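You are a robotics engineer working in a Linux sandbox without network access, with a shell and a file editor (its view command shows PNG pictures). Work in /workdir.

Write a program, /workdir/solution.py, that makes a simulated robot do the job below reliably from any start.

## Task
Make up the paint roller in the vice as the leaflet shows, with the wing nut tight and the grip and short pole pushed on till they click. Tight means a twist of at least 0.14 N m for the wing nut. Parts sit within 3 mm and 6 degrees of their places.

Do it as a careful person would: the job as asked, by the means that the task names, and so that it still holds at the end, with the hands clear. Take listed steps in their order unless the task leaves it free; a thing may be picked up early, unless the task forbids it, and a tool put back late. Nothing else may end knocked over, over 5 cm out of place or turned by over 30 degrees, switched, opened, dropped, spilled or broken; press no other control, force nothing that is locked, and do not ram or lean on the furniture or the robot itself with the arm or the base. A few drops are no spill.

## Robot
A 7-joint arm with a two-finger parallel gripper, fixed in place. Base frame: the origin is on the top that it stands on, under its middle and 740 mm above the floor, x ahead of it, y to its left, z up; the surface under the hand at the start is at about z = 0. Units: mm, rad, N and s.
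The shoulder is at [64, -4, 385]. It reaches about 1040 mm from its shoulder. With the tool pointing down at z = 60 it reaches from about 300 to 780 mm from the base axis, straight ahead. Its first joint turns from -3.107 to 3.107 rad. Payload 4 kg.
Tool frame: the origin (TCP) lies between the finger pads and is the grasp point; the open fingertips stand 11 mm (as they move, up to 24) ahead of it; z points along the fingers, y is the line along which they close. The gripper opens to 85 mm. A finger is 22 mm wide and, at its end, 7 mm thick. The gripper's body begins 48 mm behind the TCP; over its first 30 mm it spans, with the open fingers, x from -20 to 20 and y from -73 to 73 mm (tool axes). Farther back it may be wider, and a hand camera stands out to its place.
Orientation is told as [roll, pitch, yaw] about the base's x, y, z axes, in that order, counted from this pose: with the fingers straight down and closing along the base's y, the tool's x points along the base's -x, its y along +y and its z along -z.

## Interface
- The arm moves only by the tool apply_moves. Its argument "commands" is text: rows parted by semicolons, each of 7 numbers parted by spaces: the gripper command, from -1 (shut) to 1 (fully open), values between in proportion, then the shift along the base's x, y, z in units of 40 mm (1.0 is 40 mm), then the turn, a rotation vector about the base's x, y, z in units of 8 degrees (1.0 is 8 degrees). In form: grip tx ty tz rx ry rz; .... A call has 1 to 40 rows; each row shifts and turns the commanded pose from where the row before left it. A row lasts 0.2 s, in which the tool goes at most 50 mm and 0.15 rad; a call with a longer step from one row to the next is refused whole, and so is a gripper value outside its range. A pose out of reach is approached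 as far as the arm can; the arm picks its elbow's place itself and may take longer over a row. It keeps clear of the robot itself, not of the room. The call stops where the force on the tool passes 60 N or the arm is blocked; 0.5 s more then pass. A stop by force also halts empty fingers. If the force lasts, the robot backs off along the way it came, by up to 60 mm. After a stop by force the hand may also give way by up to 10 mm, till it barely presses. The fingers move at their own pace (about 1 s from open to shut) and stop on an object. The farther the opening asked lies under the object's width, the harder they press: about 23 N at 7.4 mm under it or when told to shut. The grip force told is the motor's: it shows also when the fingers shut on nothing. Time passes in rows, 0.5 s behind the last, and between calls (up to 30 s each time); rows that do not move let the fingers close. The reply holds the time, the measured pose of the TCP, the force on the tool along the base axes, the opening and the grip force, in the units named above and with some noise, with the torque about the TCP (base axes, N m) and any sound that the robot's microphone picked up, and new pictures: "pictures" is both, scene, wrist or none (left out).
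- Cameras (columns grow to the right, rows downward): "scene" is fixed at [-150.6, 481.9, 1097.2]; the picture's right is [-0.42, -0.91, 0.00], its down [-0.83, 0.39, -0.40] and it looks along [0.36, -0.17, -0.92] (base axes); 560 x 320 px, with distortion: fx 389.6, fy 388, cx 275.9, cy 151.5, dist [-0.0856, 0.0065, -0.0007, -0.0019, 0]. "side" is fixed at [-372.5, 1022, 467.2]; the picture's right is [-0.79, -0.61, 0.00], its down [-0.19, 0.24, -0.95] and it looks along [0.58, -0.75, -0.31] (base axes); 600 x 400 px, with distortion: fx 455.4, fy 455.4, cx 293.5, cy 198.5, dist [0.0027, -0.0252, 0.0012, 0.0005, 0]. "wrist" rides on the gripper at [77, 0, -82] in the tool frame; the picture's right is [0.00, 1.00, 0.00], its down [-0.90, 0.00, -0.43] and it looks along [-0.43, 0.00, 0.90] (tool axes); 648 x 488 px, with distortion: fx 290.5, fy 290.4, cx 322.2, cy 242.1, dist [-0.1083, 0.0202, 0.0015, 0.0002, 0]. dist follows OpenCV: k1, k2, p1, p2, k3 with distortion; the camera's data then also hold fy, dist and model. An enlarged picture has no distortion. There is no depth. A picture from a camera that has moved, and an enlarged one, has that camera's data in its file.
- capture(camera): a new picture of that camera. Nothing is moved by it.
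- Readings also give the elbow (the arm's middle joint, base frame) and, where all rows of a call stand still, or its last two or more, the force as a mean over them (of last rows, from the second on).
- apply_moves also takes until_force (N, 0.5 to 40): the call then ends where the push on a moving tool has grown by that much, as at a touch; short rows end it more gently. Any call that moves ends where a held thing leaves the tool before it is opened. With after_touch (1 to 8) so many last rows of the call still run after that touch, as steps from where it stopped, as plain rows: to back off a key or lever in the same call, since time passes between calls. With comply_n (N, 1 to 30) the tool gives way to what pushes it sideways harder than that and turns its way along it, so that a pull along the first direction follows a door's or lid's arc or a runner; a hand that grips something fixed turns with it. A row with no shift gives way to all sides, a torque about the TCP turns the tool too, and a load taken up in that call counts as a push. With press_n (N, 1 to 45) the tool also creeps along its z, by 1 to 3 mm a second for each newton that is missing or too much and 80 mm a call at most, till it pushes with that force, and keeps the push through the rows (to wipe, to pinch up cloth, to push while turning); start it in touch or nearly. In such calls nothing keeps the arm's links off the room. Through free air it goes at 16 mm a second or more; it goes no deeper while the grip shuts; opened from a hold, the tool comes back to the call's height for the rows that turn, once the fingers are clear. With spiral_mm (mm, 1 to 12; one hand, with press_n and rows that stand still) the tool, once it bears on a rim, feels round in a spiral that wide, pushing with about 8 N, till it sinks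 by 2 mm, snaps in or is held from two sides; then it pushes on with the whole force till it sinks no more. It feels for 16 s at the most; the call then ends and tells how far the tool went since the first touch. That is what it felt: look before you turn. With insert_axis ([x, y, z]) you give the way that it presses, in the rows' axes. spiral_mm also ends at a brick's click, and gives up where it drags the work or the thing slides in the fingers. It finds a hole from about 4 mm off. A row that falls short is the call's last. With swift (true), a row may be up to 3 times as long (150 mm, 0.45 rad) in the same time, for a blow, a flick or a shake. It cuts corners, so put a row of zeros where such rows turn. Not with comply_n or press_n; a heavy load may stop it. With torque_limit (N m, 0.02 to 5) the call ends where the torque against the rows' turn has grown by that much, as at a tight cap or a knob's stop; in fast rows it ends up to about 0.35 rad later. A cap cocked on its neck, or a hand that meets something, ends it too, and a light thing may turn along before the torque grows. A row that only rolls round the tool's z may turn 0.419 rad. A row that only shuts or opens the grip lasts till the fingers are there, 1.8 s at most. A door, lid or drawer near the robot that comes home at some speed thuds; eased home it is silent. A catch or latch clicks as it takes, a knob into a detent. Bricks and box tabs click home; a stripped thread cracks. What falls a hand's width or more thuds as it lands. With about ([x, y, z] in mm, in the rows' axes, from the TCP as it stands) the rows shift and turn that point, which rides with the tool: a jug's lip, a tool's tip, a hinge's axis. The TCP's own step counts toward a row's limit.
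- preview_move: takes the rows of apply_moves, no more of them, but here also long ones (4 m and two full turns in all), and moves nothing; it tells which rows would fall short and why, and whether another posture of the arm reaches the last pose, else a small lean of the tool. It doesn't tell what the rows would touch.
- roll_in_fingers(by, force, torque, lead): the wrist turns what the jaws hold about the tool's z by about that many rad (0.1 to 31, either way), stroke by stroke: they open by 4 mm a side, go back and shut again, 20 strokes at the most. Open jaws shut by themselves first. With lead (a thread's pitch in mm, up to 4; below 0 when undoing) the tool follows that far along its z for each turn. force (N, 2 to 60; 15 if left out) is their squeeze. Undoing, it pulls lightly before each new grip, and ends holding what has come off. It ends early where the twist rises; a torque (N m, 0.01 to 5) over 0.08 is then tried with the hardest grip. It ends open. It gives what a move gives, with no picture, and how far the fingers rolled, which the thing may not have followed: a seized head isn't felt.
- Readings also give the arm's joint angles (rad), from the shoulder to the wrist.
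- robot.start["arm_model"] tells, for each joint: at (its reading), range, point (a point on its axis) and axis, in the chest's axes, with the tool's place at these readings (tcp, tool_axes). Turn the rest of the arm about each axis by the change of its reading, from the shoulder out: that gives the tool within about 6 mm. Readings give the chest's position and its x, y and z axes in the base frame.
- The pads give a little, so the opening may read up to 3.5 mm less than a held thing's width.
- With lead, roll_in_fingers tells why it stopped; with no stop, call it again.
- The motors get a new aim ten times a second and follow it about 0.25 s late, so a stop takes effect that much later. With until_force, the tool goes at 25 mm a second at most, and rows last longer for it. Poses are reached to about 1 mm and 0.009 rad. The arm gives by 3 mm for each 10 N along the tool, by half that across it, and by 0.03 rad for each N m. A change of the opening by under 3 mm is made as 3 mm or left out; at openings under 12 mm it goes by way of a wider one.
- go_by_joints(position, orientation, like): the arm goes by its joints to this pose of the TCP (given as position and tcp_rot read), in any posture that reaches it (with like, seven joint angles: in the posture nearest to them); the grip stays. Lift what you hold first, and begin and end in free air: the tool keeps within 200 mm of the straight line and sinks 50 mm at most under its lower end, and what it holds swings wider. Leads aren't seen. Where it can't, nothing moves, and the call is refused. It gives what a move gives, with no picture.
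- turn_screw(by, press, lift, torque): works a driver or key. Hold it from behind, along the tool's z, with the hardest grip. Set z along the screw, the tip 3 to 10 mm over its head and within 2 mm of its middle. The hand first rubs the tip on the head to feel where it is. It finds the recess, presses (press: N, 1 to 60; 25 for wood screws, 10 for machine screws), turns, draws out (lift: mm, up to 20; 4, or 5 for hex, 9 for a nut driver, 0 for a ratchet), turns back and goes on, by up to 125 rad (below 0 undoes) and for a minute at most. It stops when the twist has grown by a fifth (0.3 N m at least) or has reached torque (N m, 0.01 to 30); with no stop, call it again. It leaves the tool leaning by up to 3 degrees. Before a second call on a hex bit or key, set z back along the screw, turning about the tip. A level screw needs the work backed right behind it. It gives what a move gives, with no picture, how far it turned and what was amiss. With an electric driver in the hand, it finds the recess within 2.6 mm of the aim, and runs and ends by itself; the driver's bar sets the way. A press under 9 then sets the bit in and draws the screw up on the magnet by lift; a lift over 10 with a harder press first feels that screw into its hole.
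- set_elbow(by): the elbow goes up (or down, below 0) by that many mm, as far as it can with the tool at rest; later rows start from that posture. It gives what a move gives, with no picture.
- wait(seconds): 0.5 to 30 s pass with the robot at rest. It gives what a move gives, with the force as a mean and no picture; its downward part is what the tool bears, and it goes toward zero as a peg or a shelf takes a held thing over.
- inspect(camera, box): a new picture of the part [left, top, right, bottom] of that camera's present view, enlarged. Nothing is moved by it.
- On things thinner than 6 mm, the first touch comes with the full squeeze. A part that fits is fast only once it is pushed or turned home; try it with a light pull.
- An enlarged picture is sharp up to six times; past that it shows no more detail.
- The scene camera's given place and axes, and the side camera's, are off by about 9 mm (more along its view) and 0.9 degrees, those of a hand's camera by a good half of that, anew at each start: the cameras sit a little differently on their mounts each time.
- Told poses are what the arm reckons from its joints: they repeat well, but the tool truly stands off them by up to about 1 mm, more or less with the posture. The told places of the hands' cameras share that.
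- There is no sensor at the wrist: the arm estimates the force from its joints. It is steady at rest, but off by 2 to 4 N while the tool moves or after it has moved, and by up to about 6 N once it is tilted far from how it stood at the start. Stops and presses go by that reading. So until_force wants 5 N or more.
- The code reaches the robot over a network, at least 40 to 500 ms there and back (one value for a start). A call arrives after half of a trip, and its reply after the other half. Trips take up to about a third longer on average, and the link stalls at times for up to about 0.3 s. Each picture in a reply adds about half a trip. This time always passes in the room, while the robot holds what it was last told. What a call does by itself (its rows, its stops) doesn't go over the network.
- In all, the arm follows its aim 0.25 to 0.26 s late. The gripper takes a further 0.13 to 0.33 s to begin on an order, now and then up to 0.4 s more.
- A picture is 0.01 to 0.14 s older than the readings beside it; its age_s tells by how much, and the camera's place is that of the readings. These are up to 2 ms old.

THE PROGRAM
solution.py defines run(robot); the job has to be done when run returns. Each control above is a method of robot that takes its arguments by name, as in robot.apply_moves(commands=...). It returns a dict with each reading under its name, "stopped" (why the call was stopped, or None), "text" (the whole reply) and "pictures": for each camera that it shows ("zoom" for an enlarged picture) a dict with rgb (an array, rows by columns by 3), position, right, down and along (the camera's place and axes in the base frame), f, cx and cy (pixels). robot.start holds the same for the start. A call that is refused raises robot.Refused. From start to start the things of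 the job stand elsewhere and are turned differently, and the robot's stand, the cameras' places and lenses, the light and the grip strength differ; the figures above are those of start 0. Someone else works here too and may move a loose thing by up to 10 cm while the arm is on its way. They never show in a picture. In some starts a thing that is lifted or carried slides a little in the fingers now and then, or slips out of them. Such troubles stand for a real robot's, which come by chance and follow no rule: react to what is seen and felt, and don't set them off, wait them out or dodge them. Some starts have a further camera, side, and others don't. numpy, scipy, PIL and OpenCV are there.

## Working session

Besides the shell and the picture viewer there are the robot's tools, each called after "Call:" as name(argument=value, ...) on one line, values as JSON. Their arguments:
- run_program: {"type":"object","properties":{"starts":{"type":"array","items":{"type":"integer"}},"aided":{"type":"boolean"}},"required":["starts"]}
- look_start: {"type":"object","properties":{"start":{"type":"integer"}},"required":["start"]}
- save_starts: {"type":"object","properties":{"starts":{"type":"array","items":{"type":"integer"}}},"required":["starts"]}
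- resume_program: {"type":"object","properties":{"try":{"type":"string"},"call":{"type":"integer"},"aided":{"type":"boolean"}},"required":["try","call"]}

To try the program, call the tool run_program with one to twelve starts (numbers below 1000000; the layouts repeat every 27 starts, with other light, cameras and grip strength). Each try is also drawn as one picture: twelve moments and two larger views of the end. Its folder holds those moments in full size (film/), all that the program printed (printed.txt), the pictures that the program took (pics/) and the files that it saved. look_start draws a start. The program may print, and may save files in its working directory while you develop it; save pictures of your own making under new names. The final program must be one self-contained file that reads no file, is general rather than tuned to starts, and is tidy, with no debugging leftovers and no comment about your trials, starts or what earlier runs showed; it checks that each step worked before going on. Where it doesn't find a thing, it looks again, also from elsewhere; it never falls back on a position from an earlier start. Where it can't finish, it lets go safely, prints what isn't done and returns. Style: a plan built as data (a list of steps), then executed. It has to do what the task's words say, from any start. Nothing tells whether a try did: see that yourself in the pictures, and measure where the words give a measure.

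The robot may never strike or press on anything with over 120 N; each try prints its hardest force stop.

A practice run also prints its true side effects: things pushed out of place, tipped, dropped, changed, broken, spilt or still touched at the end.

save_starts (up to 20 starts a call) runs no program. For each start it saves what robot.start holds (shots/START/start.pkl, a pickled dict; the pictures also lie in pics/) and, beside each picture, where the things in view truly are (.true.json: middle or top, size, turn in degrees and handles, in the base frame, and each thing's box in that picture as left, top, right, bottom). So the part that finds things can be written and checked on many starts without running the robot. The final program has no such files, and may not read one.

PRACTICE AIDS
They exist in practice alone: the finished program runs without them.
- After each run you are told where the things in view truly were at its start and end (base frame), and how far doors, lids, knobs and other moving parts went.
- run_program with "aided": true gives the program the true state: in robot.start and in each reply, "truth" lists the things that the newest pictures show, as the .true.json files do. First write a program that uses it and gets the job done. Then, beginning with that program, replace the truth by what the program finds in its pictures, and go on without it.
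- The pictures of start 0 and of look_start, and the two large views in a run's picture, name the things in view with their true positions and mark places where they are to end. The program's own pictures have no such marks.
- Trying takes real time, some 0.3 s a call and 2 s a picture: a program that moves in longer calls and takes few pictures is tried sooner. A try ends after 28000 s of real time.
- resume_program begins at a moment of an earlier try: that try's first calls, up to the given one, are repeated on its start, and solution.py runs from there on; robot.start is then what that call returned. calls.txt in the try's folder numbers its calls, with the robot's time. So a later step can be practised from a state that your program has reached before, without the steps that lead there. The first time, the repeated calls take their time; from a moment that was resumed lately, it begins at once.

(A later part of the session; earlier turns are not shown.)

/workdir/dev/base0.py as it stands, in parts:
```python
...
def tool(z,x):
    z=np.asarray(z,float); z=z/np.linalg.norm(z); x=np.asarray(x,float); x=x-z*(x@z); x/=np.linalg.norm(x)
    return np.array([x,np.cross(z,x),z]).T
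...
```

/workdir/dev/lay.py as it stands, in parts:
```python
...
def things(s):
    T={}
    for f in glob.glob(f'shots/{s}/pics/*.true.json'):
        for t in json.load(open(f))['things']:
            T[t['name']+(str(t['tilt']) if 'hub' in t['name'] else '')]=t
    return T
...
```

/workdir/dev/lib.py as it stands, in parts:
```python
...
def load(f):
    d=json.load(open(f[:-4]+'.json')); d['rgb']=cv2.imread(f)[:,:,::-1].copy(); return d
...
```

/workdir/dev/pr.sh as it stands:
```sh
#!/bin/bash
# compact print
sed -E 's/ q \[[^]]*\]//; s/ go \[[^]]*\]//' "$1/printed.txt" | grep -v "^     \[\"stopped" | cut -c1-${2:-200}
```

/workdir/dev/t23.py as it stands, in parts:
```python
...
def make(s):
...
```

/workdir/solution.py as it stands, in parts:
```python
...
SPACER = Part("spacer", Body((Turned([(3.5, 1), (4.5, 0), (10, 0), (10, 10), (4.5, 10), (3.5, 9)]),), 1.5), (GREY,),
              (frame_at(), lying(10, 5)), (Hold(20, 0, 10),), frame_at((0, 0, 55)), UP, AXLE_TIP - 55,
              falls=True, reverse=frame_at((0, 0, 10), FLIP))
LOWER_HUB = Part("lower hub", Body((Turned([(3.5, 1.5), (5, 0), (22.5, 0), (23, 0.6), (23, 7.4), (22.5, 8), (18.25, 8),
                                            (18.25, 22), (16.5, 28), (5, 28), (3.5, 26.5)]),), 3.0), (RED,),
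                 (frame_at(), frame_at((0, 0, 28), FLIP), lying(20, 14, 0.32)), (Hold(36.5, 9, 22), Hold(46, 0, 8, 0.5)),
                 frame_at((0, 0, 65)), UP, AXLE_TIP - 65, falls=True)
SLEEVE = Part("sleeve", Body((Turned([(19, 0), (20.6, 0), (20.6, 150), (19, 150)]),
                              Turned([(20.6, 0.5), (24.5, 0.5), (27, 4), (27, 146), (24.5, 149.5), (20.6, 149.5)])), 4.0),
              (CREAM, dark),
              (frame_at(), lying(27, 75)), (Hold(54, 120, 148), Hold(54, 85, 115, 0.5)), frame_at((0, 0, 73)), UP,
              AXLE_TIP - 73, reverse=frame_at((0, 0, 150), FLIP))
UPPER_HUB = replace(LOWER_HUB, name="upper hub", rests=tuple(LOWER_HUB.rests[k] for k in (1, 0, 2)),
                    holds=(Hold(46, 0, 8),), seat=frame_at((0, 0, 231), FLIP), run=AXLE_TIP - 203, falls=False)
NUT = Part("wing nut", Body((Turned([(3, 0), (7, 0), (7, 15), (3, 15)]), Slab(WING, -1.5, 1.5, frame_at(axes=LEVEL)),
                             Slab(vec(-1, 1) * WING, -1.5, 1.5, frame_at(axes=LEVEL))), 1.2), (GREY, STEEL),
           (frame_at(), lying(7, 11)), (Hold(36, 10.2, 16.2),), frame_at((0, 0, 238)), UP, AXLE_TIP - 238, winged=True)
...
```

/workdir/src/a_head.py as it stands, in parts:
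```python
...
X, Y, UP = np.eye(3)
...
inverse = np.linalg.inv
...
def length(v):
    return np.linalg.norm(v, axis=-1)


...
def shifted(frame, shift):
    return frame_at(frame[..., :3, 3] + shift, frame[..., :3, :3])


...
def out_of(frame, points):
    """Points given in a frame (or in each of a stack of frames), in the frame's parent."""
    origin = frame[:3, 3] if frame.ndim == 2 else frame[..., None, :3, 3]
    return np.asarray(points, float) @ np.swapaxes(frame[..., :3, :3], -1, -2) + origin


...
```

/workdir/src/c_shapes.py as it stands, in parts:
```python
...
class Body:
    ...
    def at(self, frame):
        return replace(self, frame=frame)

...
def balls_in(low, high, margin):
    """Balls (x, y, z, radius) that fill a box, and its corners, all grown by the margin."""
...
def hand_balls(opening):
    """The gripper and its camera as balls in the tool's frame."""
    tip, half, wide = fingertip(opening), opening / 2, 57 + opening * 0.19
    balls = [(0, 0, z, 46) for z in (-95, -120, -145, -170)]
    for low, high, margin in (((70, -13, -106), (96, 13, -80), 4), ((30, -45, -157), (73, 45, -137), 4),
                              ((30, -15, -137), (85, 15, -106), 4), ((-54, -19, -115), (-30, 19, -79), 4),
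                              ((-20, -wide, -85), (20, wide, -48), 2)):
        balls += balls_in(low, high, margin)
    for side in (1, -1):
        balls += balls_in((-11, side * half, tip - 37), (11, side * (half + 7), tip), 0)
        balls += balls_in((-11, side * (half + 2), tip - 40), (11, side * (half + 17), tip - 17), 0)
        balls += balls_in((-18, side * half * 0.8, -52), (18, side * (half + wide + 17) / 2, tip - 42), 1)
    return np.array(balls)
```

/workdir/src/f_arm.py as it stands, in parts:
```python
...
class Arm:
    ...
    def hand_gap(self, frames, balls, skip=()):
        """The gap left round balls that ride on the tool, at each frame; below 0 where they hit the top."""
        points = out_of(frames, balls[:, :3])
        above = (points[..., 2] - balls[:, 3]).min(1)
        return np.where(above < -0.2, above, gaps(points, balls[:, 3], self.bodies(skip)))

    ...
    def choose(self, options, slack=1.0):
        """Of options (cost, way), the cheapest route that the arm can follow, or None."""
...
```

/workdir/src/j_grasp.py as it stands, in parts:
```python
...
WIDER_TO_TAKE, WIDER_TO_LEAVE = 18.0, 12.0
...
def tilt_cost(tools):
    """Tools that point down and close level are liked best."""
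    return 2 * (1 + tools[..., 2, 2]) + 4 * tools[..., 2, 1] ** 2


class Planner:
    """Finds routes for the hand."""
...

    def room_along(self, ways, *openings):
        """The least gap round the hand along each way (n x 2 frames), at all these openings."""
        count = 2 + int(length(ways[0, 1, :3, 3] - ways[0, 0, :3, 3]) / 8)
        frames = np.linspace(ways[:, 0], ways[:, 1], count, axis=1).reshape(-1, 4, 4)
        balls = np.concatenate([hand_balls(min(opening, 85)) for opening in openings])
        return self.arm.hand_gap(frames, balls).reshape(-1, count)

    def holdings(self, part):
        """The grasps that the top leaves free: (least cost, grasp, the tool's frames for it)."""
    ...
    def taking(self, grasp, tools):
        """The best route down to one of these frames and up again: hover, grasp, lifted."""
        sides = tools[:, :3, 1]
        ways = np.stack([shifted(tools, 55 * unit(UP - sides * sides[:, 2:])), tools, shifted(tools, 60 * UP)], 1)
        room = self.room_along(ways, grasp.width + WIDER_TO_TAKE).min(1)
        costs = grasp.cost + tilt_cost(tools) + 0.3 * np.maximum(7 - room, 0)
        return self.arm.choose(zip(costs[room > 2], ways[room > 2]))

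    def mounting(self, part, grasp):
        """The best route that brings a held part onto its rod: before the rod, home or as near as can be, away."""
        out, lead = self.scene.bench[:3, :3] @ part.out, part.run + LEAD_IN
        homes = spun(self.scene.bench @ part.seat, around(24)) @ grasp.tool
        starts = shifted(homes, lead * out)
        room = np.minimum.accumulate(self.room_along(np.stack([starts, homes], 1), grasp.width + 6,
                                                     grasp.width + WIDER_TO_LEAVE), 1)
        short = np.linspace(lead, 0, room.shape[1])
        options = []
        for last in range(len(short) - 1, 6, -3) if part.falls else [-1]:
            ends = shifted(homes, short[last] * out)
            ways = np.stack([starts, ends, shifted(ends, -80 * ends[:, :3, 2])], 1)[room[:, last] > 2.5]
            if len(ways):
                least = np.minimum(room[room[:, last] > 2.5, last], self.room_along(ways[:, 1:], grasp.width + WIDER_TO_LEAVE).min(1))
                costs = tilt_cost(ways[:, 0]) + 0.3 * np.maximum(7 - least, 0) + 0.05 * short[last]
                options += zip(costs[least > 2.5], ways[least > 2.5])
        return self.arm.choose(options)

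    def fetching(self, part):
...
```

```bash
cd /workdir; python3 - <<'E'
p='src/c_shapes.py'; s=open(p).read()
s=s.replace('''        balls += balls_in((-11, side * half, tip - 37), (11, side * (half + 7), tip), 0)
''','''        balls += balls_in((-11, side * half, tip - 37), (11, side * (half + 7), tip), 0)
        balls += [(x, side * half, tip - back, 0) for x, back in
                  ((0, 0), (-5.5, 0), (5.5, 0), *itertools.product((-11, 11), (6, 12, 18)))]
''')
open(p,'w').write(s)
p='src/j_grasp.py'; s=open(p).read()
s=s.replace('''    def room_along(self, ways, *openings):
        """The least gap round the hand along each way (n x 2 frames), at all these openings."""
        count = 2 + int(length(ways[0, 1, :3, 3] - ways[0, 0, :3, 3]) / 8)
        frames = np.linspace(ways[:, 0], ways[:, 1], count, axis=1).reshape(-1, 4, 4)
        balls = np.concatenate([hand_balls(min(opening, 85)) for opening in openings])
        return self.arm.hand_gap(frames, balls).reshape(-1, count)
''','''    def room_along(self, starts, ends, opening):
        """The gaps round the hand, step by step, along straight ways of equal length."""
        count = 2 + int(length(ends[0, :3, 3] - starts[0, :3, 3]) / 8)
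        frames = np.linspace(starts, ends, count, axis=1).reshape(-1, 4, 4)
        return self.arm.hand_gap(frames, hand_balls(opening)).reshape(-1, count)
''')
s=s.replace("self.room_along(ways, grasp.width + WIDER_TO_TAKE)","self.room_along(ways[:, 0], tools, grasp.width + WIDER_TO_TAKE)")
a=s.index("        starts = shifted(homes, lead * out)"); b=s.index("        return self.arm.choose(options)")
s=s[:a]+'''        starts, opening = shifted(homes, lead * out), grasp.width + WIDER_TO_LEAVE
        room = np.minimum.accumulate(self.room_along(starts, homes, opening), 1)
        reached = (room > 2.5).sum(1) - 1
        short = lead * (1 - reached / (room.shape[1] - 1))
        ends = shifted(homes, short[:, None] * out)
        ways = np.stack([starts, ends, shifted(ends, -80 * ends[:, :3, 2])], 1)
        least = np.minimum(room[np.arange(len(room)), reached], self.room_along(ends, ways[:, 2], opening).min(1))
        costs = tilt_cost(homes) + 0.2 * np.maximum(6 - least, 0) + 0.05 * short
        good = (least > 2.5) & (short <= (part.run - 25 if part.falls else 0))
        return self.arm.choose(zip(costs[good], ways[good]))
'''+s[b+len("        return self.arm.choose(options)\n"):]
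open(p,'w').write(s)
E
cat > dev/t24.py <<'E'
exec(open('dev/t23.py').read().split("if __name__")[0])
for s in (0,2,9):
    sc=make(s); P=Planner(sc); part=NUT
    for p in (SPACER,LOWER_HUB,SLEEVE,UPPER_HUB): sc.things[p.name]=p.body.at(sc.bench@p.seat); sc.mounted.append(p)
    H=sorted(P.holdings(part),key=lambda h:h[0])
    for f,g,t in H:
        a=P.taking(g,t); m=P.mounting(part,g)
        print(round(f,2),round(np.degrees(np.arctan2(-g.tool[0,2],-g.tool[2,2]))),out_of(inverse(g.tool),(0,0,13.2)).round(1),len(t),round(g.cost,2),a and a.cost,m and m.cost, P.room_along(shifted(t,55*UP),t,54).min(1))
E
python3 dev/t24.py
```

```text
1.49 90 [ 0.   0.  18.5] 1 1.49 None 2.845787531091406 [0.4]
1.49 -90 [ 0.   0.  18.5] 1 1.49 None 2.6449226813212086 [0.4]
1.56 100 [ 0.   0.  20.5] 1 1.53 None 3.451895141788233 [1.2]
1.56 -100 [-0.   0.  20.5] 1 1.53 None None [1.2]
1.56 -80 [ 0.   0.  20.5] 1 1.53 None 2.466578785526262 [-0.6]
1.56 80 [ 0.   0.  20.5] 1 1.53 None 2.645720372143378 [-0.6]
1.82 110 [-4.   0.  20.5] 1 1.69 None 4.54414670215013 [0.2]
1.82 -110 [ 4.   0.  20.5] 1 1.69 None None [0.2]
1.82 70 [ 4.   0.  20.5] 1 1.69 None 2.0504660106472974 [-1.]
1.82 -70 [-4.   0.  20.5] 1 1.69 None 2.224287309233802 [-1.]
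2.09 120 [-6.   0.  20.5] 1 1.82 None None [-0.2]
2.09 -60 [-6.   0.  20.5] 1 1.82 None 1.5849277374136919 [-2.3]
2.09 60 [ 6.   0.  20.5] 1 1.82 None 2.0342762480132346 [-2.3]
2.09 -120 [ 6.   0.  20.5] 1 1.82 None None [-0.2]
2.35 -50 [-6.   0.  20.5] 1 1.88 None 1.694397512913947 [-4.1]
2.35 50 [ 6.   0.  20.5] 1 1.88 None 1.0870027089815475 [-4.1]
2.62 -40 [-8.   0.  18.5] 1 1.9 None 1.235594193073541 [-7.]
2.82 -30 [-8.   0.  17.5] 1 1.82 None 0.9025755458487756 [-10.5]
1.49 90 [ 0.   0.  18.5] 1 1.49 1.9705968838906922 2.7025404006367877 [9.]
1.49 -90 [ 0.   0.  18.5] 1 1.49 1.894133793497608 2.5350321459758867 [9.]
1.56 100 [ 0.   0.  20.5] 1 1.53 2.0154133197553876 3.3990720414156685 [9.]
1.56 -100 [-0.   0.  20.5] 1 1.53 1.9209594046011744 None [9.]
1.56 -80 [ 0.   0.  20.5] 1 1.53 2.0675095106553285 2.1607862914761515 [9.]
1.56 80 [ 0.   0.  20.5] 1 1.53 2.1270426773407105 2.3141253840449165 [9.]
1.82 110 [-4.   0.  20.5] 1 1.69 2.286934257306932 4.515716135879546 [9.1]
1.82 -110 [ 4.   0.  20.5] 1 1.69 2.1713337613546297 None [9.1]
1.82 70 [ 4.   0.  20.5] 1 1.69 None 1.968449576304459 [9.1]
1.82 -70 [-4.   0.  20.5] 1 1.69 None 1.8269327879482036 [9.1]
2.09 -60 [-6.   0.  20.5] 1 1.82 None 1.8343288389006942 [9.]
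2.09 120 [-6.   0.  20.5] 1 1.82 2.634695934279986 None [9.]
2.09 60 [ 6.   0.  20.5] 1 1.82 None 2.025764814210742 [9.]
2.09 -120 [ 6.   0.  20.5] 1 1.82 2.492109434174279 None [9.]
2.35 50 [ 6.   0.  20.5] 1 1.88 None 1.0429290302629284 [9.]
2.35 -50 [-6.   0.  20.5] 1 1.88 None 1.356954106281752 [9.]
2.62 -40 [-8.   0.  18.5] 1 1.9 None 1.0681373073494722 [9.]
2.82 -30 [-8.   0.  17.5] 1 1.82 None 0.828762381844798 [9.]
1.49 90 [ 0.   0.  18.5] 1 1.49 None 3.3727861360099736 [-13.6]
1.49 -90 [ 0.   0.  18.5] 1 1.49 None 3.2627700360288228 [-13.6]
1.56 100 [ 0.   0.  20.5] 1 1.53 None 3.942041869659431 [-14.5]
1.56 -100 [-0.   0.  20.5] 1 1.53 None 5.064303755408938 [-14.5]
1.56 -80 [ 0.   0.  20.5] 1 1.53 None 2.846926468636338 [-12.7]
1.56 80 [ 0.   0.  20.5] 1 1.53 None 2.9750071416722443 [-12.7]
1.82 110 [-4.   0.  20.5] 1 1.69 None 5.135377969240237 [-14.8]
1.82 -110 [ 4.   0.  20.5] 1 1.69 None None [-14.8]
1.82 70 [ 4.   0.  20.5] 1 1.69 None 2.559662315740718 [-12.2]
1.82 -70 [-4.   0.  20.5] 1 1.69 None 2.3162850735280696 [-12.2]
2.09 -60 [-6.   0.  20.5] 1 1.82 None 1.8752947420439083 [-12.7]
2.09 120 [-6.   0.  20.5] 1 1.82 None None [-15.3]
2.09 60 [ 6.   0.  20.5] 1 1.82 None 2.094207311130007 [-12.7]
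2.09 -120 [ 6.   0.  20.5] 1 1.82 None None [-15.3]
2.35 50 [ 6.   0.  20.5] 1 1.88 None 1.6066921011987638 [-17.3]
2.35 -50 [-6.   0.  20.5] 1 1.88 None 1.4713789613157602 [-17.3]
2.62 -40 [-8.   0.  18.5] 1 1.9 None 1.2059473232843267 [-16.9]
2.82 -30 [-8.   0.  17.5] 1 1.82 None 0.9950972754646981 [-16.3]
```

```bash
cd /workdir; python3 - <<'E'
import pickle
st=pickle.load(open('shots/0/start.pkl','rb')); print(st['arm_model']['range']); print(st.keys())
E
grep -h "heard" runs/*/printed.txt | sort | uniq -c | sort -rn | head; tail -5 runs/004_start0/printed.txt | cut -c1-300; head -5 runs/020_start9/calls.txt | cut -c1-200; bash dev/pr.sh runs/011_start0 190 | tail -22
```

```text
[[-3.05433, 3.05433], [-2.19911, 2.19911], [-3.05433, 3.05433], [0.03491, 2.53073], [-3.05433, 3.05433], [-2.04204, 2.04204], [-3.05433, 3.05433]]
dict_keys(['stopped', 'text', 't', 'position', 'tcp_rot', 'contact_force', 'wrist_torque', 'grip_width', 'grasp_force', 'joint angles', 'elbow', 'chest position', 'chest axes', 'pictures', 'arm_model'])
      1      ['mean force: [0.37, -18.93, 1.46]', 'heard: snap']
      1      ['mean force: [0.23, -4.79, -3.95]', 'heard: snap']
      1      ['mean force: [-2.6, 0.68, -4.34]', 'heard: pop, pop']
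      1      ['mean force: [-1.52, -0.81, -4.7]', 'heard: pop, pop']
      1      ['mean force: [-1.4, -1.06, -1.22]', 'heard: thud']
      1      ['heard: thud']
     ['mean force: [-0.98, -2.03, 0.45]']
   mount [ 76.72   0.35 -81.49] [0.31 0.94 0.61]
35  go [131.13 638.    93.79] t 60.0 p [131.5, 638.1, 94.1] rot [-0.002, -0.175, 0.002] F [-0.2, -0.5, 0.1] T [0.1, -0.06, -0.22] w 85.0 0.0 q [1.388, 1.147, -0.372, 1.035, 0.592, 1.066, 1.283]  
     ['mean force: [-0.22, -0.54, 0.64]']
   mount [ 77.01   0.72 -81.35] [-0.28  1.28  1.29]
1 2.1 s go_by_joints
2 4.2 s go_by_joints
3 6.2 s go_by_joints
4 8.1 s go_by_joints
5 9.2 s apply_moves
     ['mean force: [-0.52, -0.96, -1.3]']
44 turn t 368.7 p [259.4, 449.7, 265.9] rot [0.0, 0.0, -0.002] F [-5.0, -2.9, -2.2] T [0.11, -0.15, -0.09] w 13.3 22.4  
     ['mean force: [-5.05, -2.91, -2.17]']
    truth wing nut [260.0, 450.0, 244.0] -159.0 0 [233.0, 255.0]
45  t 370.5 p [260.8, 449.7, 266.2] rot [0.002, 0.0, -0.002] F [-1.3, -0.9, 0.1] T [0.12, -0.17, -0.16] w 48.3 0.1  
     ['mean force: [-2.33, -1.7, -0.9]']
46 turn t 374.7 p [260.4, 450.0, 265.9] rot [0.002, -0.005, -3.138] F [-1.3, -1.9, -1.4] T [0.26, -0.15, -0.14] w 48.3 0.0  
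     ['mean force: [-1.4, -1.66, -1.53]']
47  t 376.6 p [260.4, 449.9, 266.1] rot [0.002, -0.005, -3.14] F [-1.2, -2.8, -1.3] T [0.27, -0.14, -0.12] w 13.3 23.3  
     ['mean force: [-1.25, -2.27, -1.38]']
48 turn t 380.7 p [259.1, 449.7, 265.3] rot [0.002, 0.005, -0.002] F [-4.6, -3.2, 0.2] T [0.27, -0.12, -0.06] w 13.3 22.9  
     ['mean force: [-4.27, -2.82, 0.18]']
    truth wing nut [260.0, 450.0, 243.0] 21.0 0 [232.0, 254.0]
49  t 382.5 p [261.1, 449.9, 266.4] rot [0.0, -0.002, -0.002] F [-2.7, -1.1, -2.3] T [0.22, -0.4, -0.21] w 48.3 0.1  
     ['mean force: [-3.15, -1.73, -1.98]']
50 turn t 386.6 p [260.9, 450.1, 266.2] rot [0.003, 0.002, -3.14] F [-2.0, -2.2, -1.8] T [0.35, -0.32, -0.14] w 48.3 0.0  
     ['mean force: [-1.78, -2.12, -1.34]']
51  t 389.0 p [260.8, 450.3, 266.4] rot [0.002, 0.003, -3.138] F [-2.0, -1.2, -1.6] T [0.3, -0.35, -0.08] w 13.3 22.6  
     ['mean force: [-2.01, -1.64, -1.75]']
52 turn t 390.6 p [259.9, 449.9, 266.3] rot [0.0, -0.004, 2.756] F [-3.2, -1.4, -2.9] T [0.26, -0.22, 0.2] w 13.6 22.5 STOP stopped in row 3: the torque grew by the amount asked; the command
     ['stopped in row 3: the torque grew by the amount asked; the commanded pose is now the measured one']
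    truth wing nut [260.0, 450.0, 243.0] 1.0 0 [232.0, 254.0]
```

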